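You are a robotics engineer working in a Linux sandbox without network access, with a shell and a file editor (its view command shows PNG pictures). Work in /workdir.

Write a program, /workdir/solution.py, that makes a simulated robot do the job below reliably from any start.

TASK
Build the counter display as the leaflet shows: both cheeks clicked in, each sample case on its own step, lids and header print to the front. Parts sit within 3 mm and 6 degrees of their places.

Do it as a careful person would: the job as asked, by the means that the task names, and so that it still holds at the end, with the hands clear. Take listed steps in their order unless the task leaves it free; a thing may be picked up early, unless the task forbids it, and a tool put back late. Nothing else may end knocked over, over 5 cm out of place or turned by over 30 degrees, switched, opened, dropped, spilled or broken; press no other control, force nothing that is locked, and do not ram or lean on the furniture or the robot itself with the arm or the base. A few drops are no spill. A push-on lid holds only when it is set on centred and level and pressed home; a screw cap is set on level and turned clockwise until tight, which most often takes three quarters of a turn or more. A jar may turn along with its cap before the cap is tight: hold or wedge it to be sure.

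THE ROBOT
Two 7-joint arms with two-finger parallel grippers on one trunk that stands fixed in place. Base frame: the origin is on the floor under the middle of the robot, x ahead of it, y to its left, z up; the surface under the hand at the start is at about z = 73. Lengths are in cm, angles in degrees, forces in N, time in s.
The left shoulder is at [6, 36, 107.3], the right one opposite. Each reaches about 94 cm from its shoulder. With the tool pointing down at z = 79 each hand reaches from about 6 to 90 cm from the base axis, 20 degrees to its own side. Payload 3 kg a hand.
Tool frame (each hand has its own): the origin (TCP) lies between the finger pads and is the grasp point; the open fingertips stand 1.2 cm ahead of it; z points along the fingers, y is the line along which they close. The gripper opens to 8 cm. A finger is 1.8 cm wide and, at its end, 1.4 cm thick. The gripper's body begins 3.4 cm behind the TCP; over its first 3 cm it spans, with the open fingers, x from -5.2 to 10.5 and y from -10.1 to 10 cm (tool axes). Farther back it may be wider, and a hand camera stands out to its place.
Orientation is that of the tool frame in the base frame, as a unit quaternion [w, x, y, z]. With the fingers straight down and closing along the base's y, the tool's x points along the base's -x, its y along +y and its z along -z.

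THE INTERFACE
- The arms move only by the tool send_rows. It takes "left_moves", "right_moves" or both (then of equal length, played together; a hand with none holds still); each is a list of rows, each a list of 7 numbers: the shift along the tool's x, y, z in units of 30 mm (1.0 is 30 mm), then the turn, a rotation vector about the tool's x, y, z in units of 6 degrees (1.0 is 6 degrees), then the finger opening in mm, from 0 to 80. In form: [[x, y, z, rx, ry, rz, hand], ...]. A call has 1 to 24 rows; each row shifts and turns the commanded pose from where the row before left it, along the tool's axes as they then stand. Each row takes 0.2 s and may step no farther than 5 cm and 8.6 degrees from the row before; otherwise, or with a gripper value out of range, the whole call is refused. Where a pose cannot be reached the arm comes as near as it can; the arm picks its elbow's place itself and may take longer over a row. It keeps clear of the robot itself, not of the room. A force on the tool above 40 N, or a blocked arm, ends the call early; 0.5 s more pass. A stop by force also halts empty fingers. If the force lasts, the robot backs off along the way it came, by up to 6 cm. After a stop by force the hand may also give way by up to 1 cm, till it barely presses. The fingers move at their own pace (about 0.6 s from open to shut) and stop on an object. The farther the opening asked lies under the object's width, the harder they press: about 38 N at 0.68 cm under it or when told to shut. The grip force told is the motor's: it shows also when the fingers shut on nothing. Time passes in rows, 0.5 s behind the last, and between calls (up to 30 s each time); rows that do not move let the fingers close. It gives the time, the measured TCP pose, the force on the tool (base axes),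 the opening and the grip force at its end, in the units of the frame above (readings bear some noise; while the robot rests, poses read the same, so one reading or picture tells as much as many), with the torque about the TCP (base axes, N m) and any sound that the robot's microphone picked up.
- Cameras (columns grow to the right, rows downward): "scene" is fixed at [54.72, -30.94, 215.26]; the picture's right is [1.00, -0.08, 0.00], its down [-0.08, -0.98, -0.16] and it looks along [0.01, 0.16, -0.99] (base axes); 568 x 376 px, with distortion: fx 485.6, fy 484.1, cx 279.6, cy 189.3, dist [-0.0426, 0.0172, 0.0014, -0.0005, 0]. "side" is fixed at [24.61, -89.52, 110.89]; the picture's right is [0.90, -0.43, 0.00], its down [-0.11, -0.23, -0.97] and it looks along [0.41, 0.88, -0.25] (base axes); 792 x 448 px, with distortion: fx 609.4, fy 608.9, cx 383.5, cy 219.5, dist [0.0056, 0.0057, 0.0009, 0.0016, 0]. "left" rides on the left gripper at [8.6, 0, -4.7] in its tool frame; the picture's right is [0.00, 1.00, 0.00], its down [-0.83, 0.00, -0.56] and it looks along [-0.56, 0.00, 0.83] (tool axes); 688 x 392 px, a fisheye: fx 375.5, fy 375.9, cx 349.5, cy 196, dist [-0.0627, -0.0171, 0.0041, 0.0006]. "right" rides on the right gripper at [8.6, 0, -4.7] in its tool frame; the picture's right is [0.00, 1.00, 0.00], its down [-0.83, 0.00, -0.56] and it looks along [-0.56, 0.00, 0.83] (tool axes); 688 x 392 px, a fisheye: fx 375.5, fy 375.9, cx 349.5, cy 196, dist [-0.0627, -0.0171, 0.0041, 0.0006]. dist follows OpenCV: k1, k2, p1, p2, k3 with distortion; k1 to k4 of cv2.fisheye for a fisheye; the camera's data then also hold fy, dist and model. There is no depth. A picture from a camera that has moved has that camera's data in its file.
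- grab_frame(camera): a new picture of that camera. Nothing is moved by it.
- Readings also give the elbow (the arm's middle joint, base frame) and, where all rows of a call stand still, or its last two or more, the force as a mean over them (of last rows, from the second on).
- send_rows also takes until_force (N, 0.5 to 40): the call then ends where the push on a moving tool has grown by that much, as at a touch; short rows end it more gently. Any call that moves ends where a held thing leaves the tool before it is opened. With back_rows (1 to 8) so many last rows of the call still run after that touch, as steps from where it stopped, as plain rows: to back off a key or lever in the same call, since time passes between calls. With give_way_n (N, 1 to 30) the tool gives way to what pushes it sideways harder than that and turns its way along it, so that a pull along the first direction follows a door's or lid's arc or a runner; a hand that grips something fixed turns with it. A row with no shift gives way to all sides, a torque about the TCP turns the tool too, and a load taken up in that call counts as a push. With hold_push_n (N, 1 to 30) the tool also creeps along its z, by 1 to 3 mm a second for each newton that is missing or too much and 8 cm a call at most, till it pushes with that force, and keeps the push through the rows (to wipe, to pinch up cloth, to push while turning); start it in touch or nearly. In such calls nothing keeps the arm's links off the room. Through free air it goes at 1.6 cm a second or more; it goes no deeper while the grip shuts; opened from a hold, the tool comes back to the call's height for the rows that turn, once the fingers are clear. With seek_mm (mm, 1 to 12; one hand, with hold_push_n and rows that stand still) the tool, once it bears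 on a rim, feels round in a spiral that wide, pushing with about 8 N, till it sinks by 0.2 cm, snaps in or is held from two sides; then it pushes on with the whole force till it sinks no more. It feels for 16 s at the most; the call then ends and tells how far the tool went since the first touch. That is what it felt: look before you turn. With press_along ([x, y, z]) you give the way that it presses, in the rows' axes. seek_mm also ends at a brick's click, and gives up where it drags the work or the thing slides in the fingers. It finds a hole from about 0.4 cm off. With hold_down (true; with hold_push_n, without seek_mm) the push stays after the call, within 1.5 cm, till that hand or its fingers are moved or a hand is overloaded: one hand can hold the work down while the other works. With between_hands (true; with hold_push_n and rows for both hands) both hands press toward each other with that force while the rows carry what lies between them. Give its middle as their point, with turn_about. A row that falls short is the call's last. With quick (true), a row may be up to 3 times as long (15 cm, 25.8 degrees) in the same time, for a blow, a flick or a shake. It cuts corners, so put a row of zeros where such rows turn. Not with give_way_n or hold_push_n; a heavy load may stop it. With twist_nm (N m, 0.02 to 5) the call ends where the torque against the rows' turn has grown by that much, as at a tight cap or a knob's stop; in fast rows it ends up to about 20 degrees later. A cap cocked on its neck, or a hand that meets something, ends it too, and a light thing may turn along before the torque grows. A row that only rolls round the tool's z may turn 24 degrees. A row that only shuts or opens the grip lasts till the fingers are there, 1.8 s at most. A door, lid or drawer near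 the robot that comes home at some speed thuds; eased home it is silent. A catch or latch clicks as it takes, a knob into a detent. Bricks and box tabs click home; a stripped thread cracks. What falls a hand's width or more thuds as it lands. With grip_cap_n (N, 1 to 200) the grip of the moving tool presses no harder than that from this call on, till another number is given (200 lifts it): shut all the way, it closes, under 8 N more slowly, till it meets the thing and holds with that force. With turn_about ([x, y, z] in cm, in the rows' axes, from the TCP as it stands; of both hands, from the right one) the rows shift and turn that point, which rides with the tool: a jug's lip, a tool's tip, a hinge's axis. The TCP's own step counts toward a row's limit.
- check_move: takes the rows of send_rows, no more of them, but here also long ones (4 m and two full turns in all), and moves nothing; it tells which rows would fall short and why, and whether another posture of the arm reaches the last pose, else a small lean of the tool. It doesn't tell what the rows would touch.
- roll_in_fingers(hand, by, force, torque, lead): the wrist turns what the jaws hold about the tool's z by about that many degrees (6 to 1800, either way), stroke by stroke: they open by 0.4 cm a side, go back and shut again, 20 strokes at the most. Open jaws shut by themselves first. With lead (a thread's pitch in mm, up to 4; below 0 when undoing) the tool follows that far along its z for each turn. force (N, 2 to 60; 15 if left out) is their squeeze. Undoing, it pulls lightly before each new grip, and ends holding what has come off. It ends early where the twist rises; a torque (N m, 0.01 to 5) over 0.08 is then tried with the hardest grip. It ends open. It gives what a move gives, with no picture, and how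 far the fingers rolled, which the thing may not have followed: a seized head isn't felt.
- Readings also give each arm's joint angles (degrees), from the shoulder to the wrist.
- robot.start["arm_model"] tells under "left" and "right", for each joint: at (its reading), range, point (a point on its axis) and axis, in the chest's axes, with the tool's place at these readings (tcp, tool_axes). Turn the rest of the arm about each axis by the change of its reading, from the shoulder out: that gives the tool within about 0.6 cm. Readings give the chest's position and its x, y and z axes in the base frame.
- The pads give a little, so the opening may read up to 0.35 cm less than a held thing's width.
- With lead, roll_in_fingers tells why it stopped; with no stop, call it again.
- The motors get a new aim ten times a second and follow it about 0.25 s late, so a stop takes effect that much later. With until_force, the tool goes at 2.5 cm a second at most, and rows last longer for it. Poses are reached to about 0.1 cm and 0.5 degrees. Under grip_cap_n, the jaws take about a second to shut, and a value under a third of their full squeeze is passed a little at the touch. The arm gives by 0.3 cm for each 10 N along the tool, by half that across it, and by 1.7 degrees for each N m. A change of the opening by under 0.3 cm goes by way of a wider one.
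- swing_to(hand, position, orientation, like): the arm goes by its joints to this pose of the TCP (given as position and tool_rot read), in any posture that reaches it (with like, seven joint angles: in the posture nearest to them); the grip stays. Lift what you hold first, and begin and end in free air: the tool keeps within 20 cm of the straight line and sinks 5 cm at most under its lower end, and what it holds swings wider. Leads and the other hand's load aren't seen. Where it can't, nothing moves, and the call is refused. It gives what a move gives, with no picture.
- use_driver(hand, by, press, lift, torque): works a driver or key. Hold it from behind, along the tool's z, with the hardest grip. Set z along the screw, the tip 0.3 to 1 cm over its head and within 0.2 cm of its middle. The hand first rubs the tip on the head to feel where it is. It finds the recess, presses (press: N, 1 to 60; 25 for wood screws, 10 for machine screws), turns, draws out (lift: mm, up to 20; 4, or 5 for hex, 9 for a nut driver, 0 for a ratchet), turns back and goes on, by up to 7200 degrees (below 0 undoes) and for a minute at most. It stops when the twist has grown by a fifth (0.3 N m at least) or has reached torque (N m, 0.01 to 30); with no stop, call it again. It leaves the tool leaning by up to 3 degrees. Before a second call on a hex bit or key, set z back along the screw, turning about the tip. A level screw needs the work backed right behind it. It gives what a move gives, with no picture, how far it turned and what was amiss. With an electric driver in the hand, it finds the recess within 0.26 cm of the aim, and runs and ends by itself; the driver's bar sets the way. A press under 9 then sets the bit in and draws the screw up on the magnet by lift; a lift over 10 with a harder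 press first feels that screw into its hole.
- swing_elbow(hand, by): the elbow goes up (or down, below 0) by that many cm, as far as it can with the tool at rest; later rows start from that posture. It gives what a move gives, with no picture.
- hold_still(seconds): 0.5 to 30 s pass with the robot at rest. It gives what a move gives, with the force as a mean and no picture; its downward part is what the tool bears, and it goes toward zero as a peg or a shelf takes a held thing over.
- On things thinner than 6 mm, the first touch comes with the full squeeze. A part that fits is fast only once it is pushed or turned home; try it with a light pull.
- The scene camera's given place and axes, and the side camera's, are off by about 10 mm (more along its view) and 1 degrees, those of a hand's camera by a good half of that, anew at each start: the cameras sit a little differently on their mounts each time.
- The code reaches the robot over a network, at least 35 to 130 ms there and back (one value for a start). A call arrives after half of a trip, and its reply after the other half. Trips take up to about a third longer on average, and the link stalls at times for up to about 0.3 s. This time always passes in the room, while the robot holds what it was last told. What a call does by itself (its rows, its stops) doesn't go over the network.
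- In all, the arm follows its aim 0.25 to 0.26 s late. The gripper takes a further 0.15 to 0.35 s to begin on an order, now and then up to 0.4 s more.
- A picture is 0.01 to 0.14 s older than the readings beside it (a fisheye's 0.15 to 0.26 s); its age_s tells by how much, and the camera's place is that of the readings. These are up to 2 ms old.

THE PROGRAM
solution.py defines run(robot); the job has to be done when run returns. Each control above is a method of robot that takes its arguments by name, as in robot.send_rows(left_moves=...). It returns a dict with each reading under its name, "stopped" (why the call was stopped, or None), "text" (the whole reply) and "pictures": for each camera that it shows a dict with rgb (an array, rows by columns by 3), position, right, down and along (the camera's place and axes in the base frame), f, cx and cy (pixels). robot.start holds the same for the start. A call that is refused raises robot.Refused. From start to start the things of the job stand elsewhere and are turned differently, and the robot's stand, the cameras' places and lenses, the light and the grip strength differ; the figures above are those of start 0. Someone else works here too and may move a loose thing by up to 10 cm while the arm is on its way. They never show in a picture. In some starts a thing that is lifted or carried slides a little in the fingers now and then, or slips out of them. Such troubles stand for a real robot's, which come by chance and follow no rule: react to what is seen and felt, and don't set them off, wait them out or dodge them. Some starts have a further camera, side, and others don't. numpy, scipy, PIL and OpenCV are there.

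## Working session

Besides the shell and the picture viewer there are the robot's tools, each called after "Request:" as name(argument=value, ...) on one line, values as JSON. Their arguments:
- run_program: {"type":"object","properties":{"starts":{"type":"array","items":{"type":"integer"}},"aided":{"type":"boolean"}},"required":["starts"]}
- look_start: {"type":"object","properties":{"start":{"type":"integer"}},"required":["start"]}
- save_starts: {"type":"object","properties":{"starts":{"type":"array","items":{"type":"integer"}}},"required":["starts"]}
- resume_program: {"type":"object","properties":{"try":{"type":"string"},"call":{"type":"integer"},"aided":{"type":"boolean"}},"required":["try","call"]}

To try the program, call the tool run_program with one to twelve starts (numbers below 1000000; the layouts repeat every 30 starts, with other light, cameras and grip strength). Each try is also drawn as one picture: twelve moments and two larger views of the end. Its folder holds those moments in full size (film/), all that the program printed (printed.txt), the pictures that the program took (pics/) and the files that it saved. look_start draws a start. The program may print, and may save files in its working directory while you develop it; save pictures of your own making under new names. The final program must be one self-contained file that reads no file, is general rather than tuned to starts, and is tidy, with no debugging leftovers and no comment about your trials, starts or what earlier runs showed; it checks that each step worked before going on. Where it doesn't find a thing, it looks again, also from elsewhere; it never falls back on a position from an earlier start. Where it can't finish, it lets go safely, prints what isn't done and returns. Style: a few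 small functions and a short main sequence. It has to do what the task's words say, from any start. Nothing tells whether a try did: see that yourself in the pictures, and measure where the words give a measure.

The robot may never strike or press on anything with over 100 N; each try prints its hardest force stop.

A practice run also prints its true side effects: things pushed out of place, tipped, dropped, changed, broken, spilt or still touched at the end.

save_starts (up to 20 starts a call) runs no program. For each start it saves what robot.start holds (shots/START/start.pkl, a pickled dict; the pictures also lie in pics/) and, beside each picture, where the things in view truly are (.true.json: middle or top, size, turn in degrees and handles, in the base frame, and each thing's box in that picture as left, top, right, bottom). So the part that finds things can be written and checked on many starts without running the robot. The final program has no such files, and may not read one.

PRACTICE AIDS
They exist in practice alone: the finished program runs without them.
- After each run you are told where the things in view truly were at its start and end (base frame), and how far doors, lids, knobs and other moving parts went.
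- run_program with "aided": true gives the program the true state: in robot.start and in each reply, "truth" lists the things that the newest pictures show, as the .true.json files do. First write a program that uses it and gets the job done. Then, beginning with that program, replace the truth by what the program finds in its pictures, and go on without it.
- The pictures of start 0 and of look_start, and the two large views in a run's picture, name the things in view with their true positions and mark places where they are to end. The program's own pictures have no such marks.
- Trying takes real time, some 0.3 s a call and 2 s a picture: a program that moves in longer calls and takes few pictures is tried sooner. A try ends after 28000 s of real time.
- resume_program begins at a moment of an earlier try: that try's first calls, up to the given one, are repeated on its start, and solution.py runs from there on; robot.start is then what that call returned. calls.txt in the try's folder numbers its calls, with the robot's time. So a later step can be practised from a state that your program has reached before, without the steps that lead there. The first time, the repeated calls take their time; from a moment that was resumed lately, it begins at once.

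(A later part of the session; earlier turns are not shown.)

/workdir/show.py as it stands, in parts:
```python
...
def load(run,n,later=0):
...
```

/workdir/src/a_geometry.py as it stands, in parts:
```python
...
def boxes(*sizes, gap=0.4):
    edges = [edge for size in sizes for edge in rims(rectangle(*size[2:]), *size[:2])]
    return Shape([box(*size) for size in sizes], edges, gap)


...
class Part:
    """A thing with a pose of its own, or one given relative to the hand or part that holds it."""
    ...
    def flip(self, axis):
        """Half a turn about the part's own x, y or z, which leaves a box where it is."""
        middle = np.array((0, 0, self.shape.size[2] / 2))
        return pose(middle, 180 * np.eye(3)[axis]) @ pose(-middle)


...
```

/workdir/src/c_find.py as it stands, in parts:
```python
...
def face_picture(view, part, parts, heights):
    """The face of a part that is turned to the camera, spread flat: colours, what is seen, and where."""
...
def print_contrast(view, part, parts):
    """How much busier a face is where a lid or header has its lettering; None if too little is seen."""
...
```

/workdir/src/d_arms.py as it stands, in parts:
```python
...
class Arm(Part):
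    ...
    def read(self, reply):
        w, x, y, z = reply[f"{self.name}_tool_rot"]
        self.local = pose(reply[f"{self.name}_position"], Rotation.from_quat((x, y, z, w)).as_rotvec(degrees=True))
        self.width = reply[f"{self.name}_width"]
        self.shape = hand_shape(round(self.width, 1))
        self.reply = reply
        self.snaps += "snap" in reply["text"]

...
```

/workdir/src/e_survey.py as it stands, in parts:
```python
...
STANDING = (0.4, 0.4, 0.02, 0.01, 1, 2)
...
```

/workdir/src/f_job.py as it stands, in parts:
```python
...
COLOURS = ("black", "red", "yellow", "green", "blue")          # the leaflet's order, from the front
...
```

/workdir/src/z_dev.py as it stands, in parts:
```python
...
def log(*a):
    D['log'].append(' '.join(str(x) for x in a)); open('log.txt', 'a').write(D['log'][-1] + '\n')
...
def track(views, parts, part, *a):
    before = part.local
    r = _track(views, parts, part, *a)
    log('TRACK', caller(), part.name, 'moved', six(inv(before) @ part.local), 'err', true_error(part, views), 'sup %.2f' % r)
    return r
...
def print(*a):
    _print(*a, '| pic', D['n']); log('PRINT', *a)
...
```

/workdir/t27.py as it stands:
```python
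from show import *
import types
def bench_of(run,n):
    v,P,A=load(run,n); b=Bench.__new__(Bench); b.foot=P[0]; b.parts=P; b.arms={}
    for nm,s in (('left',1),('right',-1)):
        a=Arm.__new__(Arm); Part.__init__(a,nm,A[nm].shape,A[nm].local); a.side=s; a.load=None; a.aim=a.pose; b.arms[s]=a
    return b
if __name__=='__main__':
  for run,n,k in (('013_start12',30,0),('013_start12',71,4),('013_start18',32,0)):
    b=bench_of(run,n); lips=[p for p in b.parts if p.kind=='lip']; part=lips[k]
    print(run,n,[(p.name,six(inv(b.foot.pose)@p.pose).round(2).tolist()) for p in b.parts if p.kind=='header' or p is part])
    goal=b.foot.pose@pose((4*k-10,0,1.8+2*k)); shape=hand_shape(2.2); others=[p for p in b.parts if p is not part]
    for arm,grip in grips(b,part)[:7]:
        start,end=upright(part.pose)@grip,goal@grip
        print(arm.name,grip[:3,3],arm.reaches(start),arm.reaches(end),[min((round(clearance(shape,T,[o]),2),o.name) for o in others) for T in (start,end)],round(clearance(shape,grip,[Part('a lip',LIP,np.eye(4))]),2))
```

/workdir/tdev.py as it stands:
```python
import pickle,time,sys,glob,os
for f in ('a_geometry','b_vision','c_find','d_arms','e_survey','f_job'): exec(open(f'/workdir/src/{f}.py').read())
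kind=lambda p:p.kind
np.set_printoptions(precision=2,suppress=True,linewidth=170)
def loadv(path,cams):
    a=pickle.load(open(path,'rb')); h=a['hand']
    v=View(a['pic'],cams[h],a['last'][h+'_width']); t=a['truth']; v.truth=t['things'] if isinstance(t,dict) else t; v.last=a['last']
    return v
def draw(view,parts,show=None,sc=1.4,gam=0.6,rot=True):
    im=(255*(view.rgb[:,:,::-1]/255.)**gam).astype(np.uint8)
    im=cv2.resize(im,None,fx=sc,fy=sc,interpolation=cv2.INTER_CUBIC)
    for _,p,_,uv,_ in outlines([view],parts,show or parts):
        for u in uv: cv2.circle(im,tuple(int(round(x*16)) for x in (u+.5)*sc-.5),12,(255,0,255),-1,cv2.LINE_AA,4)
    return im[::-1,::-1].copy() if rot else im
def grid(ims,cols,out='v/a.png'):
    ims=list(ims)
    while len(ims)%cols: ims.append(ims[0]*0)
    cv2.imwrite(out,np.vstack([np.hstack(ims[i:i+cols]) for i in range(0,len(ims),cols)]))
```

View /workdir/v/a.png

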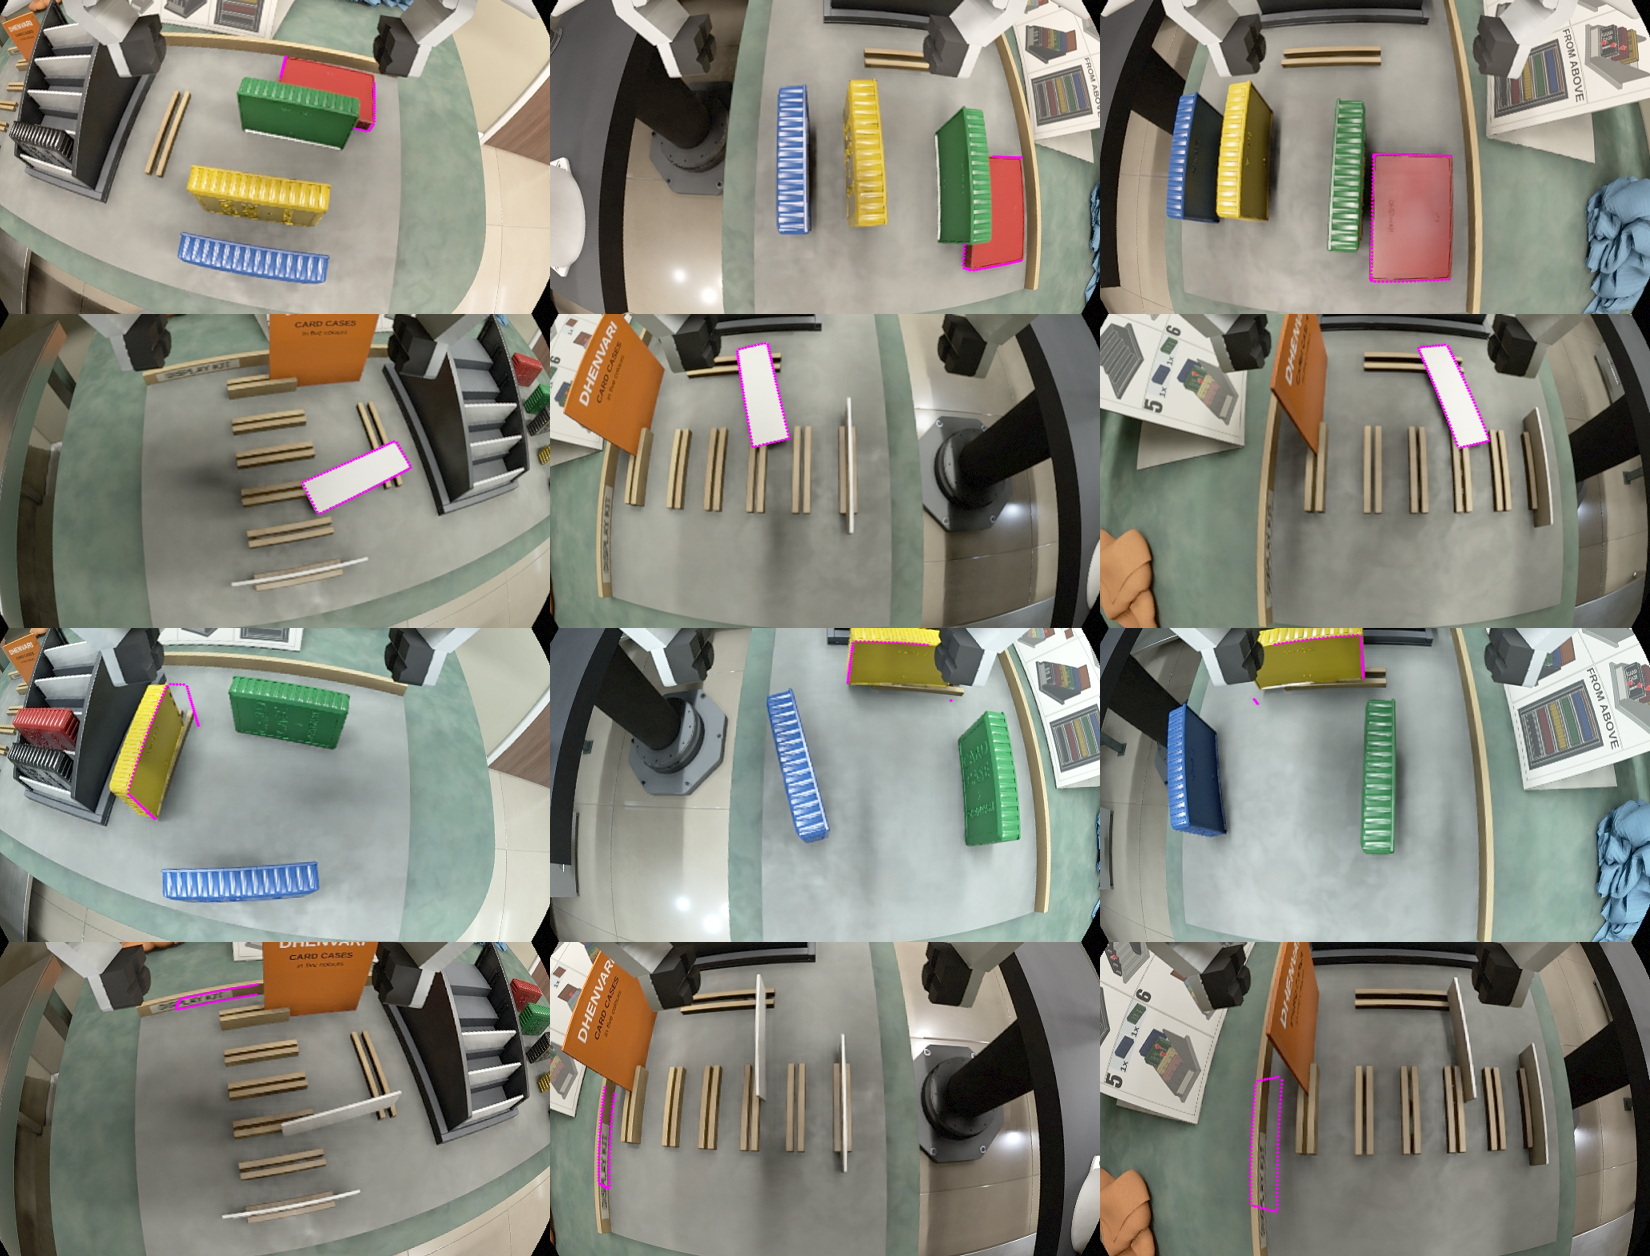

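```bash
cd /workdir && cat > t30.py <<'E'
from t27 import *
rails=[(14.2,15,-44,44,0,2.4)]
for s in (1,-1):
    for x in np.arange(5)*4.6-14.5: rails.append((x+s*.2,x+s*.9,23.5,31.5,0,1.2))
    rails.append((9.3+s*.2,9.3+s*.9,23.5,31.5,0,2.4))
    for y in (14.5,-14.5): rails.append((-6,4,y+s*.45,y+s*1.15,0,1.2))
S=boxes(*[(min(r[:2]),max(r[:2]))+r[2:] for r in rails]); S.creased=True
ims=[]
for run,n in (('013_start26',48),('013_start26',49),('013_start18',96),('013_start18',98)):
    v,P,A=load(run,n); F=load(run,17)[1][0].pose; b=Part('board',S,F); ims.append(draw(v,[b],sc=1.2))
grid(ims,2)
E
python t30.py
```

```text
(no output)
```

View /workdir/v/a.png

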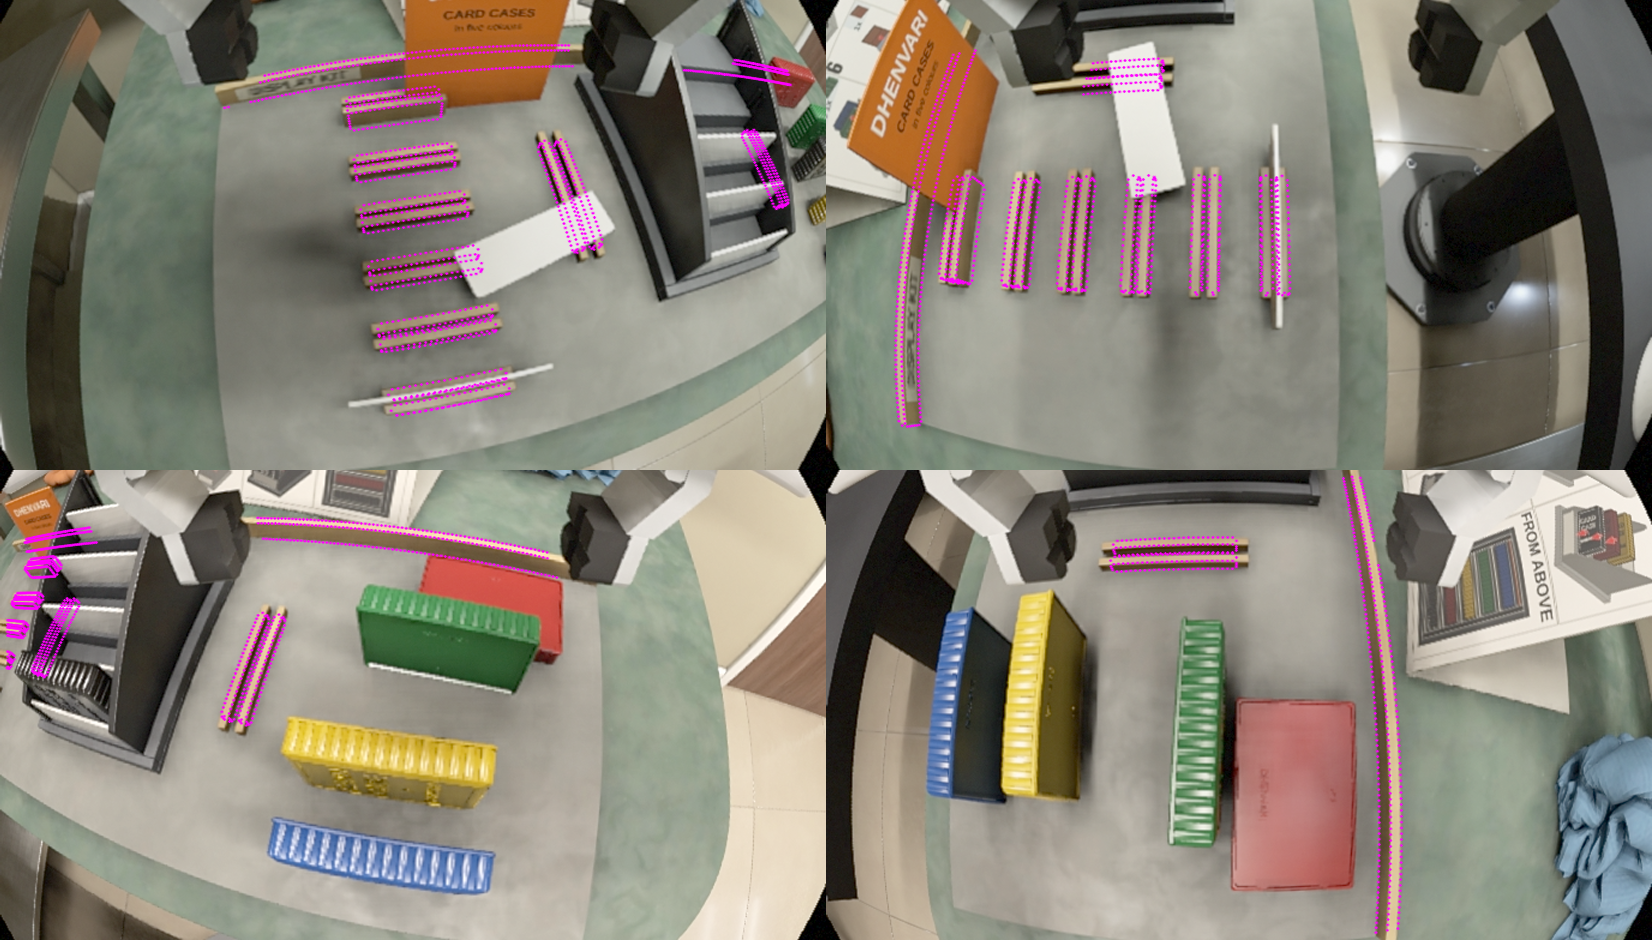

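```bash
cd /workdir && cat > t31.py <<'E'
from t27 import *
out=[]
for run in sorted(glob.glob('runs/013*')):
    run=run[5:]; L=open(f'runs/{run}/log.txt').read().split('\n'); n=0; tag=''
    for l in L:
        if l.startswith('pic '): n=int(l.split()[1]); tag=l.split()[3]
        if l.startswith('  contrast') and 'case' in l and 'None' not in l:
            name=' '.join(l.split()[1:3]); v,P,A=load(run,n); p=[q for q in P if q.name==name][0]
            if 'inspect' in tag:
                track([v],P,p,(.3,.3,.01,.01,.01,1),(0.6,0.5,0,0,0,4),(.1,.1,1,1,1,1))
            else: track([v],P,p,STANDING,(1,1,0,0,0,6),(.1,.1,1,1,1,1.5))
            c0=print_contrast(v,p,P); f=face_picture(v,p,P,(1.6,6.3)); p.local=p.local@p.flip(0); c1=print_contrast(v,p,P)
            out.append((run,tag,name,c0,c1,f))
pickle.dump(out,open('faces2.pkl','wb'))
for tag in ('read_face','inspect'):
  for col in COLOURS: print(tag,col,' '.join('%.1f/%.1f'%(o[3] or 0,o[4] or 0) for o in out if tag in o[1] and col in o[2]))
E
python t31.py
```

```text
read_face black 3.5/3.4 4.1/5.4 3.7/5.1 3.1/3.7 3.8/4.0 3.8/4.1 2.7/3.9 6.2/5.7 5.1/4.9 2.9/4.8 2.2/2.5
read_face red 3.5/3.6 5.1/6.4 3.7/5.7 2.7/4.3 4.9/6.7 3.3/4.9 3.2/4.5 3.6/4.0 4.0/5.4 2.5/3.4 3.0/3.6
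read_face yellow 4.8/7.2 5.8/7.6 4.1/5.5 4.5/6.6 4.0/5.7 6.0/7.4 6.2/7.0 4.9/5.8 8.2/10.7 3.7/6.1
read_face green 4.8/5.2 3.6/6.5 3.5/4.2 3.4/5.7 4.5/4.8 4.6/5.0 4.4/6.7 3.6/4.6 3.7/4.9 0.8/0.9 3.7/6.6
read_face blue 4.4/7.9 5.1/6.9 2.9/4.8 4.5/5.8 4.2/8.2 2.6/5.2 6.4/7.8 5.4/5.5 5.3/6.7 3.7/6.0
inspect black 1.6/2.3 1.9/2.7 1.5/1.9 2.7/3.9 1.9/2.0 2.1/2.0 1.9/2.4 1.8/2.4 2.3/3.2 1.9/2.1 1.7/2.0 1.7/2.3 1.7/1.9
inspect red 3.5/4.6 3.5/4.5 2.8/3.5 4.0/3.7 4.4/5.1 4.5/4.9 2.5/3.3 5.0/4.7 5.9/8.9 5.5/7.1 5.3/5.8 3.1/2.3
inspect yellow 3.7/4.3 3.9/5.3 2.5/2.9 3.0/2.2 2.2/3.9 4.3/5.2 2.2/4.6 3.4/3.5 5.2/5.3 3.0/3.7 8.0/6.5 3.9/3.8 2.7/1.9 2.5/2.5
inspect green 3.9/4.2 1.9/2.4 3.6/4.0 1.7/2.4 2.6/2.8 3.1/3.1 4.4/4.1 3.4/3.2 2.7/2.9 4.5/4.0 2.0/1.3 3.5/3.2 4.0/6.1 3.4/3.5 2.4/1.6 1.9/3.0
inspect blue 2.0/2.7 1.9/2.0 2.3/2.5 2.2/2.0 2.4/3.9 2.2/2.7 2.5/2.6 4.4/2.2 2.3/2.6 1.8/2.0 1.5/1.4 1.2/1.7 3.0/3.5 1.2/2.2
```

```bash
cd /workdir && cat > t32.py <<'E'
from tdev import *
out=pickle.load(open('faces2.pkl','rb'))
rows=[]
for tag in ('read_face','inspect'):
  ims=[];profs=[]
  for col in COLOURS:
    fs=[o[5] for o in out if tag in o[1] and col in o[2]]
    D=[]
    for rgb,seen,across,z in fs:
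        grey=cv2.GaussianBlur(np.sqrt(rgb.clip(0).max(2)+10),(0,0),1.2); d=abs(grey-cv2.GaussianBlur(grey,(1,0),0,sigmaY=3)); D.append(np.where(seen,d/np.median(d[seen]),np.nan))
    m=np.nan_to_num(np.nanmean(D,0))
    a=np.vstack([(255*(fs[k][0][::-1,:,::-1].clip(0,255)/255)**.6).astype(np.uint8) for k in (0,3)]+[np.repeat((m[::-1]*45).clip(0,255).astype(np.uint8)[...,None],3,2)])
    ims.append(a); profs.append(np.nanmean(D,(0,1)))
  rows.append(np.hstack(ims)); p=np.mean(profs,0); print(tag,' '.join('%.1f:%.1f'%(a,x) for a,x in zip(across[0,::6],p[::6])))
cv2.imwrite('v/a.png',cv2.resize(np.vstack(rows),None,fx=1.3,fy=1.3))
E
python t32.py 2>/dev/null
```

```text
read_face -5.2:1.0 -4.9:0.7 -4.6:0.7 -4.3:0.8 -4.0:0.8 -3.7:0.8 -3.4:3.8 -3.1:6.0 -2.8:5.0 -2.5:6.2 -2.2:5.9 -1.9:1.0 -1.6:0.8 -1.3:2.5 -1.0:6.0 -0.7:5.0 -0.4:4.9 -0.1:5.4 0.2:1.7 0.5:0.8 0.8:0.8 1.1:1.5 1.4:1.5 1.7:1.7 2.0:0.8 2.3:0.9 2.6:6.0 2.9:8.6 3.2:8.9 3.5:1.2 3.8:0.8 4.1:0.8 4.4:0.8 4.7:0.8 5.0:0.8
inspect -5.2:1.3 -4.9:1.3 -4.6:1.3 -4.3:1.3 -4.0:1.3 -3.7:1.3 -3.4:2.4 -3.1:5.3 -2.8:4.5 -2.5:4.9 -2.2:3.3 -1.9:1.4 -1.6:1.3 -1.3:1.9 -1.0:4.6 -0.7:3.3 -0.4:4.1 -0.1:4.0 0.2:1.6 0.5:1.3 0.8:1.3 1.1:1.3 1.4:1.6 1.7:1.4 2.0:1.3 2.3:1.3 2.6:3.7 2.9:6.0 3.2:6.3 3.5:1.7 3.8:1.3 4.1:1.3 4.4:1.4 4.7:1.4 5.0:1.4
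```

View /workdir/v/a.png

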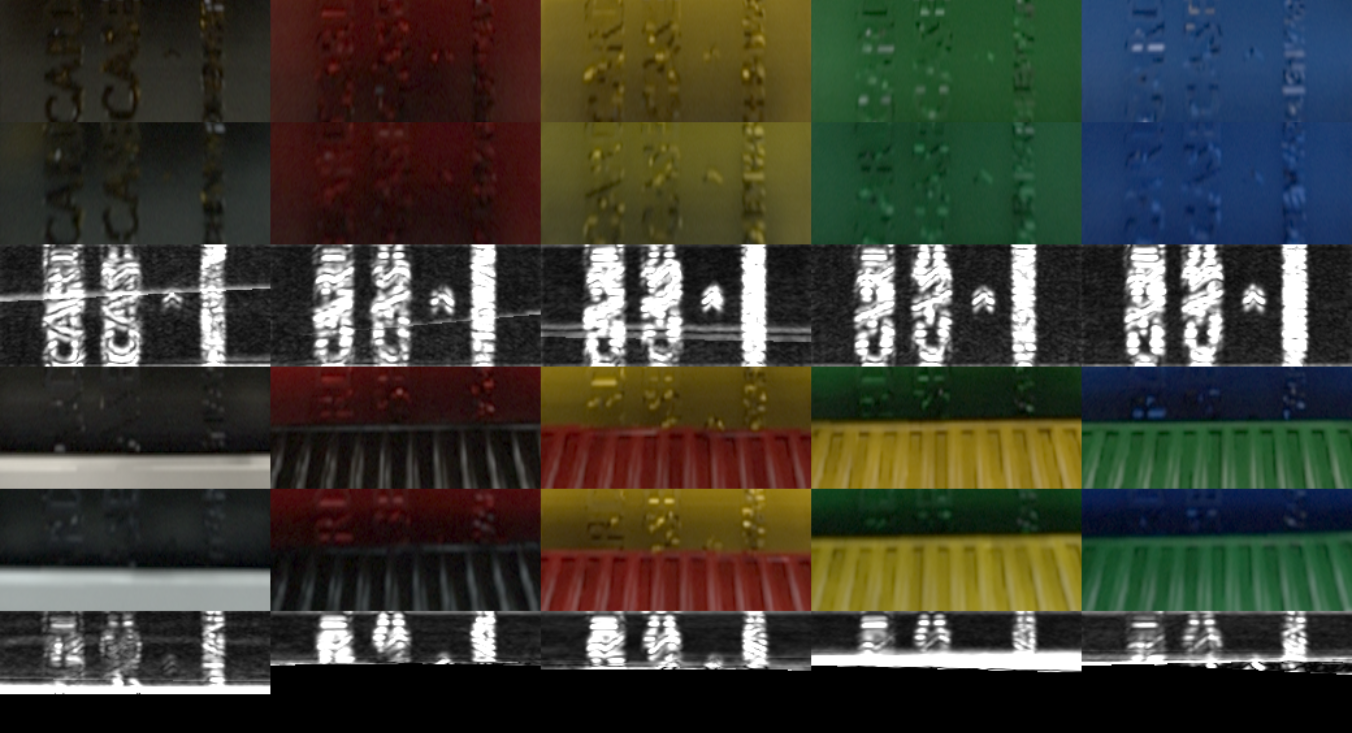

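```bash
cd /workdir && ls && wc -l src/*.py && cat src/a_geometry.py src/b_vision.py
```

```text
P4.pkl
build.sh
cal006.pkl
dev.py
exp1.py
exp2.py
f.sh
faces.pkl
faces2.pkl
geo.py
h1.py
lg.sh
lib0.py
lv.py
main.py
mont.py
old
pics
runs
shots
show.py
solution.py
src
start0
t1.py
t10.py
t11.py
t12.py
t13.py
t14.py
t15.py
t16.py
t17.py
t18.py
t19.py
t2.py
t20.py
t21.py
t22.py
t23.py
t24.py
t25.py
t26.py
t27.py
t28.py
t29.py
t3.py
t30.py
t31.py
t32.py
t4.py
t5.py
t6.py
t7.py
t8.py
t9.py
tdev.py
v
vd.py
vis.py
x1.py
x2.py
  221 src/a_geometry.py
  213 src/b_vision.py
   73 src/c_find.py
  155 src/d_arms.py
  191 src/e_survey.py
  319 src/f_job.py
  100 src/z_dev.py
 1272 total
"""Builds the counter display: two cheeks, five lips, five sample cases, the header card.

Lengths are in cm, angles in degrees, poses are 4x4 matrices.  Every part has its origin in the
middle of its bottom face, z up and x through its thickness; the foot's x points to the back of the
display.  Parts are found by fitting their outlines to the pictures of the hand cameras.  One hand
carries a part, and the other hand's camera checks how it lies in the fingers before it goes in.
"""
import collections
import contextlib
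import functools
import itertools
import math

import cv2
import numpy as np
from numpy.linalg import inv, norm
from scipy.optimize import least_squares
from scipy.spatial.transform import Rotation


BOARD = 74.2               # height of the kit board on the table
PARK = (45, 42, 110)       # where the left hand is out of the way; the right one opposite


class Trouble(Exception):
    """A step did not work."""


class OutOfReach(Trouble):
    """An arm fell short of a pose."""


# ---------------------------------------------------------------- poses

def pose(xyz=(0, 0, 0), rot=(0, 0, 0)):
    T = np.eye(4)
    T[:3, :3] = Rotation.from_rotvec(rot, degrees=True).as_matrix()
    T[:3, 3] = xyz
    return T


def six(T):
    """Shift and rotation vector of a pose."""
    return np.r_[T[:3, 3], Rotation.from_matrix(T[:3, :3]).as_rotvec(degrees=True)]


def apply(T, points):
    return np.asarray(points) @ T[:3, :3].T + T[:3, 3]


def up(T, height):
    return pose((0, 0, height)) @ T


def turn(yaw):
    return pose(rot=(0, 0, yaw))


def heading(T):
    return math.degrees(math.atan2(-T[0, 1], T[1, 1]))


def upright(T):
    return pose(T[:3, 3], (0, 0, heading(T)))


def tool(xyz, yaw=0, lean=0):
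    """A hand pointing down, its camera facing yaw, its wrist leaning to the camera's side."""
    return pose(xyz, (0, 0, yaw)) @ pose(rot=(0, 180 - lean, 0))


def steps(A, B, length, angle=7.5):
    """Poses from A (left out) to B; the heading turns without passing 180 degrees."""
    yaw = heading(B) - heading(A)
    rest = six(inv(A) @ turn(-yaw) @ B)[3:]
    shift = B[:3, 3] - A[:3, 3]
    count = max(1, math.ceil(norm(shift) / length), math.ceil((abs(yaw) + norm(rest)) / angle))
    return [pose(A[:3, 3] + shift * s, (0, 0, yaw * s)) @ pose(-A[:3, 3]) @ A @ pose(rot=rest * s)
            for s in np.arange(1, count + 1) / count]


# ---------------------------------------------------------------- shapes

def prism(profile, x0, x1):
    """Bounding planes of a convex, counter-clockwise (y, z) profile drawn out along x."""
    a = np.array(profile, float)
    side = np.roll(a, -1, 0) - a
    ny, nz = (np.c_[side[:, 1], -side[:, 0]] / norm(side, axis=1)[:, None]).T
    return np.vstack([np.c_[0 * ny, ny, nz, ny * a[:, 0] + nz * a[:, 1]],
                      [1, 0, 0, max(x0, x1)], [-1, 0, 0, -min(x0, x1)]])


def rims(profile, x0, x1):
    """The edges of such a prism."""
    edges = []
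    for a, b in zip(profile, profile[1:] + profile[:1]):
        edges += [((x0, *a), (x1, *a))] + [((x, *a), (x, *b)) for x in (x0, x1)]
    return edges


def rectangle(y0, y1, z0, z1):
    return [(min(y0, y1), z0), (max(y0, y1), z0), (max(y0, y1), z1), (min(y0, y1), z1)]


def box(x0, x1, *rest):
    return prism(rectangle(*rest), x0, x1)


class Shape:
    """Convex solids, and points with directions along the edges that show in pictures."""

    def __init__(self, solids, edges, gap=0.4, creased=False):
        self.solids, self.creased = np.array(solids), creased
        points, ways = [], []
        for a, b in np.array(edges, float):
            length = norm(b - a)
            marks = np.linspace(0.3, length - 0.3, int((length - 0.6) / gap) + 2) if length > 0.9 else [length / 2]
            points += [a + (b - a) * m / length for m in marks]
            ways += [(b - a) / length] * len(marks)
        self.points, self.ways = np.array(points), np.array(ways)
        low, high = np.min(edges, (0, 1)), np.max(edges, (0, 1))
        self.middle, self.size = (low + high) / 2, high - low

    def showing(self, eye):
        """Which edge points stand out, seen from the eye: the silhouette, or all that face the eye."""
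        shown = ~hidden(eye, self.points, self.solids)
        return shown if self.creased else shown & ~hidden(2 * self.points - eye, self.points, self.solids)


def boxes(*sizes, gap=0.4):
    edges = [edge for size in sizes for edge in rims(rectangle(*size[2:]), *size[:2])]
    return Shape([box(*size) for size in sizes], edges, gap)


def cheek_shape(side):
    """A cheek, its y toward the front of the display; the lips' rails are on its inner face."""
    rails = [box(-side * 0.4, -side * 0.8, y - 0.5, y + 0.5, 6.3 - y / 2, 9.3 - y / 2) for y in range(10, -10, -4)]
    rails.append(box(-side * 0.4, -side * 0.8, -10.5, -9.5, 9.3, 14.8))
    profile = [(-10.63, 0), (10.63, 0), (10.63, 5.57), (-10.63, 15.8)]
    return Shape([prism(profile, -0.4, 0.4), *rails], rims(profile, -0.4, 0.4), creased=True)


def case_shape():
    """A case without its low, bevelled lid, whose frame would be taken for the bottom edge."""
    profile = rectangle(-6.17, 6.17, 0, 7.93)
    return Shape([prism(profile, -0.95, 1.2)], [(a, b) for a, b in rims(profile, -0.95, 1.2) if a[2] or b[2]])


def foot_shape():
    xs, zs = (-10.6, -6.6, -2.6, 1.4, 5.4, 10.6), (1.8, 3.8, 5.8, 7.8, 9.8)
    solids = [box(-11.6, 11.6, -8.8, 8.8, 0, 0.6)] + [box(x, 10.6, -6.55, 6.55, 0, z) for x, z in zip(xs, zs)]
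    edges = [((x, -6.55, z), (x, 6.55, z)) for i, z in enumerate(zs) for x in xs[i:i + 2]][1:]
    for s in (1, -1):
        solids += [box(-11.6, 11.6, s * 7.65, s * 8.8, 0, 1.8), box(s * 10.78, s * 11.6, -8.8, 8.8, 0, 1.8)]
        edges += [((s * 11.58, -8.8, 1.8), (s * 11.58, 8.8, 1.8)), ((-11.6, s * 8.8, 1.8), (11.6, s * 8.8, 1.8)),
                  ((-10.78, s * 7.65, 1.8), (10.78, s * 7.65, 1.8))]
        edges += [((xs[i], s * 6.55, z), (xs[i + 1], s * 6.55, z)) for i, z in enumerate(zs)]
        edges += [((x, s * 6.55, z - 2), (x, s * 6.55, z)) for x, z in zip(xs[1:], zs[1:])]
    return Shape(solids, edges, creased=True)


@functools.lru_cache(None)
def hand_shape(width):
    """Body, rear block, camera, wrist and fingers in the tool frame."""
    fingers = [size for w, s in ((width / 2, 1), (-width / 2, -1))
               for size in ((-0.9, 0.9, w, w + s * 1.45, -1.1, 1.2), (-1.1, 1.1, w, w + s * 2.6, -3.4, -1.1))]
    return boxes((-1.9, 1.9, -10.2, 10.2, -10.8, -3.4), (-5.2, -1.9, -1.7, 1.7, -8, -4.4),
                 (1.9, 10.8, -1.5, 1.5, -8, -4.9), (-4.4, 4.4, -4.4, 4.4, -26, -10.8), *fingers, gap=1.2)


FOOT = foot_shape()
LIP = boxes((-0.15, 0.15, -6.55, 6.55, 0, 3.8))
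CASE = case_shape()
HEADER = boxes((-0.15, 0.15, -6.55, 6.55, 0, 15.2))


class Part:
    """A thing with a pose of its own, or one given relative to the hand or part that holds it."""

    def __init__(self, name, shape, local=None, place=None):
        self.name, self.shape, self.local, self.kind = name, shape, local, name.split()[-1]
        self.place, self.origin = place, None          # where it belongs on the foot; where it last stood
        self.base, self.camera, self.clicked = None, None, False

    @property
    def pose(self):
        return self.local if self.base is None else self.base.pose @ self.local

    def put(self, T, base=None):
        self.base, self.local = base, T if base is None else inv(base.pose) @ T

    def flip(self, axis):
        """Half a turn about the part's own x, y or z, which leaves a box where it is."""
        middle = np.array((0, 0, self.shape.size[2] / 2))
        return pose(middle, 180 * np.eye(3)[axis]) @ pose(-middle)


def hidden(eye, points, solids):
    """Which points lie behind one of the solids, seen from the eye."""
    way = eye - points
    start = points + way * (0.06 / norm(way, axis=1))[:, None]
    room = solids[:, :, 3:] - 0.002 - solids[:, :, :3] @ start.T
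    rate = solids[:, :, :3] @ way.T
    t = room / np.where(abs(rate) < 1e-9, 1e-9, rate)
    return (np.where(rate <= -1e-9, t, 0).max(1).clip(0) < np.where(rate > -1e-9, t, 1).min(1).clip(None, 1)).any(0)


def outside(points, solids):
    """About how far each point lies outside the solids; below 0 inside."""
    return (solids[:, :, :3] @ points.T - solids[:, :, 3:]).max(1).min(0)


def clearance(shape, T, parts):
    """About how near a shape at that pose comes to the parts."""
    nearest = 5.0
    for part in parts:
        M, other = inv(part.pose) @ T, part.shape
        if norm(apply(M, shape.middle) - other.middle) < (norm(shape.size) + norm(other.size)) / 2 + nearest:
            nearest = min(nearest, outside(apply(M, shape.points), other.solids).min(),
                          outside(apply(inv(M), other.points), shape.solids).min())
    return nearest


# ---------------------------------------------------------------- pictures

MOUNT = pose((8.6, 0, -4.7), (0, -34.2, 0)) @ pose(rot=(0, 0, 90))     # hand camera in the tool frame


class Camera:
    """How a hand camera really sits, relative to the place that it reports."""

    def __init__(self):
        self.local = np.eye(4)


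class View:
    """A picture of a hand camera."""

    def __init__(self, picture, camera, width):
        self.lens, self.camera = picture, camera
        self.rgb = picture["rgb"].astype(np.float32)
        axes = np.array([picture["right"], picture["down"], picture["along"]]).T
        self.reported = pose(picture["position"], Rotation.from_matrix(axes).as_rotvec(degrees=True))
        self.tool = self.reported @ inv(MOUNT)
        self.fingers = np.array([box(-x, x, s * (width / 2 - 0.15), s * (width / 2 + y), z0, z1) for s in (1, -1)
                                 for x, y, z0, z1 in ((1.2, 1.7, -1.3, 1.5), (1.4, 2.9, -5, -0.5))])

    @property
    def pose(self):
        return self.reported @ self.camera.local

    def pixels(self, points):
        """Pixel places of points given in the camera's frame."""
        lens, k = self.lens, self.lens["dist"]
        r = np.hypot(points[..., 0], points[..., 1]) + 1e-9
        a = np.minimum(np.arctan2(r, points[..., 2]), 1.5)
        a2 = a * a
        scale = a * (1 + a2 * (k[0] + a2 * (k[1] + a2 * (k[2] + a2 * k[3])))) / r
        return np.stack([lens["f"] * points[..., 0] * scale + lens["cx"],
                         lens["fy"] * points[..., 1] * scale + lens["cy"]], -1)

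    def project(self, points):
        return self.pixels(apply(inv(self.pose), points))

    def shows(self, uv):
        height, width = self.rgb.shape[:2]
        u, v = uv[..., 0], uv[..., 1]
        return ((u > 5) & (u < width - 6) & (v > 5) & (v < height - 6)
                & (np.hypot(u - self.lens["cx"], v - self.lens["cy"]) < 0.92 * self.lens["f"]))

    def sees(self, points, parts):
        """Which of these points are in the picture and not behind the fingers or the parts."""
        seen = self.shows(self.project(points))
        for T, solids in [(self.tool, self.fingers)] + [(p.pose, p.shape.solids) for p in parts if p.camera is not self.camera]:
            back = inv(T)
            seen[seen] = ~hidden(apply(back, self.pose[:3, 3]), apply(back, points[seen]), solids)
        return seen

    def edges(self, part, parts):
        """The visible edge points of a part, and points a little way along the edges, in its own frame."""
        shape, T = part.shape, part.pose
        seen = self.sees(apply(T, shape.points), parts) & shape.showing(apply(inv(T), self.pose[:3, 3]))
        return np.array([shape.points[seen], shape.points[seen] + 0.02 * shape.ways[seen]])


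def pieces(parts, part):
    """A part and what it bears."""
    return [part] + [other for other in parts if other.base is part]


def outlines(views, parts, chosen):
    """For each view and chosen part that it shows: own edge points, their pixels, normals in the picture."""
    for view, part in itertools.product(views, chosen):
        points = view.edges(part, parts)
        uv, farther = view.project(apply(part.pose, points))
        length = norm(farther - uv, axis=1)
        keep = length > 0.04
        if keep.any():
            yield view, part, points[0, keep], uv[keep], (farther - uv)[keep, ::-1] * (-1, 1) / length[keep, None]


def sample(image, uv):
    grid = uv.reshape(len(uv), -1, 2).astype(np.float32)
    values = cv2.remap(image, grid[..., 0], grid[..., 1], cv2.INTER_CUBIC, borderMode=cv2.BORDER_REPLICATE)
    return values.reshape(uv.shape[:-1] + image.shape[2:])


def edge_profiles(view, uv, normals, reach):
    """Edge strength across each outline point, and the offsets at which it is taken."""
    across = np.arange(-reach - 1.5, reach + 1.6, 0.5)
    along = normals[:, ::-1] * (1, -1)
    grid = (uv[:, None, None] + across[:, None, None] * normals[:, None, None]
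            + np.arange(-3, 4)[:, None] * along[:, None, None])
    colour = sample(view.rgb, grid).mean(2)
    return norm(colour[:, 4:] - colour[:, :-4], axis=2) / 12 ** 0.5, across[2:-2]


def nearest_edges(view, uv, normals, reach):
    """For each outline point the offset of the likeliest edge, and a weight (0 for none)."""
    strength, offsets = edge_profiles(view, uv, normals, reach)
    a, b, c, offsets = strength[:, :-2], strength[:, 1:-1], strength[:, 2:], offsets[1:-1]
    score = np.where((b >= a) & (b > c) & (b > 1.5), np.minimum(b, 12) ** 0.5 * np.exp(-(offsets / reach) ** 2), 0)
    best = np.arange(len(uv)), score.argmax(1)
    a, b, c = a[best], b[best], c[best]
    found = score[best] > 0
    return (found * (offsets[best[1]] + 0.25 * (a - c) / np.minimum(a - 2 * b + c, -1e-6)),
            found * np.minimum(b / 6, 1))


def match_edges(views, parts, free, reach):
    """Pairs the outline points of the parts that depend on a free pose with edges in the views."""
    matches = []
    for view, part, points, uv, normals in outlines(views, parts, [p for p in parts if p in free or p.base in free]):
        offsets, weights = nearest_edges(view, uv, normals, reach)
        matches.append((view, part, points, uv + offsets[:, None] * normals, normals, weights))
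    return matches


def fit(views, parts, free, reaches=(6, 4, 2.5, 2)):
    """Moves the free parts and cameras, each with six sigmas of its own, onto the pictures' edges."""
    columns = {thing: slice(6 * i, 6 * i + 6) for i, thing in enumerate(free)}
    first = {thing: thing.local for thing in free}
    prior = np.concatenate([np.array(sigmas, float) for sigmas in free.values()]) ** -2.0
    change = np.zeros(len(prior))

    def slopes(points, gradient):
        return np.c_[gradient, np.radians(np.cross(points, gradient))]

    for reach in reaches:
        matches = match_edges(views, parts, free, reach)
        for _ in range(4):
            normal, pull = np.diag(prior), prior * change
            for view, part, points, targets, normals, weights in matches:
                M = inv(view.pose) @ part.pose
                seen = apply(M, points)
                across = ((view.pixels(seen + np.eye(4, 3)[:, None] * 1e-3) - targets) * normals).sum(2)
                miss, gradient = across[3], (across[:3] - across[3]).T / 1e-3
                J = np.zeros((len(points), len(prior)))
                if view.camera in free:
                    J[:, columns[view.camera]] = -slopes(seen, gradient)
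                if part in free:
                    J[:, columns[part]] = slopes(points, gradient @ M[:3, :3])
                if part.base in free:
                    J[:, columns[part.base]] = slopes(apply(part.local, points), gradient @ (M @ inv(part.local))[:3, :3])
                weighted = J.T * weights / (1 + (4 * miss / reach) ** 2) / 4
                normal += weighted @ J
                pull += weighted @ miss
            change -= np.linalg.solve(normal, pull)
            for thing, column in columns.items():
                thing.local = first[thing] @ pose(change[column][:3], change[column][3:])


def support(views, parts, part):
    """The share of the visible outline of a part, and of what it bears, that lies on edges in the pictures."""
    hits = [np.zeros(10)]
    for view, _, _, uv, normals in outlines(views, parts, pieces(parts, part)):
        offsets, weights = nearest_edges(view, uv, normals, 2)
        hits.append((abs(offsets) < 1.3) * np.minimum(2 * weights, 1))
    return float(np.concatenate(hits).mean())


def edge_maps(view, slack):
    """For eight directions, how clear an edge lies within slack pixels of each pixel."""
    smooth = cv2.GaussianBlur(np.sqrt(view.rgb + 5), (0, 0), 1)
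    gx, gy = (cv2.Sobel(smooth, cv2.CV_32F, *d) / 8 for d in ((1, 0), (0, 1)))
    maps = []
    for angle in np.arange(8) * np.pi / 8:
        c, s = math.cos(angle), math.sin(angle)
        edge = (norm(gx * c + gy * s, axis=2) - 1.5 * norm(gx * s - gy * c, axis=2)).clip(0, 0.3) / 0.3
        edge = cv2.GaussianBlur(cv2.dilate(edge, np.ones((slack, slack))), (0, 0), 0.3 * slack + 0.5)
        maps.append(edge - 0.7 * cv2.blur(edge, (8 * slack + 9,) * 2))
    return np.array(maps)


def search(views, parts, part, spans, steps, slack):
    """Puts a part at that pose on a grid around its present one whose outline is best seen."""
    axes = [np.arange(-(span // step), span // step + 1) * step if span else [0] for span, step in zip(spans, steps)]
    shifts = np.array(list(itertools.product(*axes[:3])), float)
    turns = [pose(part.shape.middle, rot) @ pose(-part.shape.middle) for rot in itertools.product(*axes[3:])]
    scores = np.zeros((len(turns), len(shifts)))
    for view in views:
        maps, M = edge_maps(view, slack), inv(view.pose) @ part.pose
        edges = np.hstack([apply(inv(part.pose) @ piece.pose, view.edges(piece, parts)) for piece in pieces(parts, part)])
        edges = edges[:, ::edges.shape[1] // 150 + 1]
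        for score, T in zip(scores, turns):
            points, farther = apply(M @ T, edges)
            along = view.pixels(farther) - view.pixels(points)
            direction = np.rint(np.arctan2(along[:, 0], -along[:, 1]) * 8 / np.pi).astype(int) % 8
            uv = view.pixels((points + (shifts @ M[:3, :3].T)[:, None]).astype(np.float32))
            shown = view.shows(uv)
            u, v = np.moveaxis(np.rint(uv * shown[..., None]).astype(int), -1, 0)
            score += (maps[direction, v, u] * shown).sum(1)
    best_turn, best_shift = np.unravel_index(scores.argmax(), scores.shape)
    part.local = part.local @ pose(shifts[best_shift]) @ turns[best_turn]


def sharpness(views, parts, part):
    """How strong the edges right under a part's outline are, from 0 to 1."""
    strengths = [edge_profiles(view, uv, normals, 0.5)[0].max(1)
                 for view, _, _, uv, normals in outlines(views, parts, pieces(parts, part))]
    return np.sqrt(np.concatenate([np.zeros(10), *strengths]).clip(0, 25) / 25).mean()


def track(views, parts, part, sigmas, spans, steps, slack=1):
    """Fits a part where it is believed to be, unless a search finds a better pose.  Returns the support."""
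    believed = part.local
    fit(views, parts, {part: sigmas}, (4, 3, 2))
    near, to_beat = part.local, sharpness(views, parts, part) + 0.015
    part.local = believed
    search(views, parts, part, spans, steps, slack)
    fit(views, parts, {part: sigmas}, (3, 2, 2))
    if sharpness(views, parts, part) < to_beat:
        part.local = near
    return support(views, parts, part)
```

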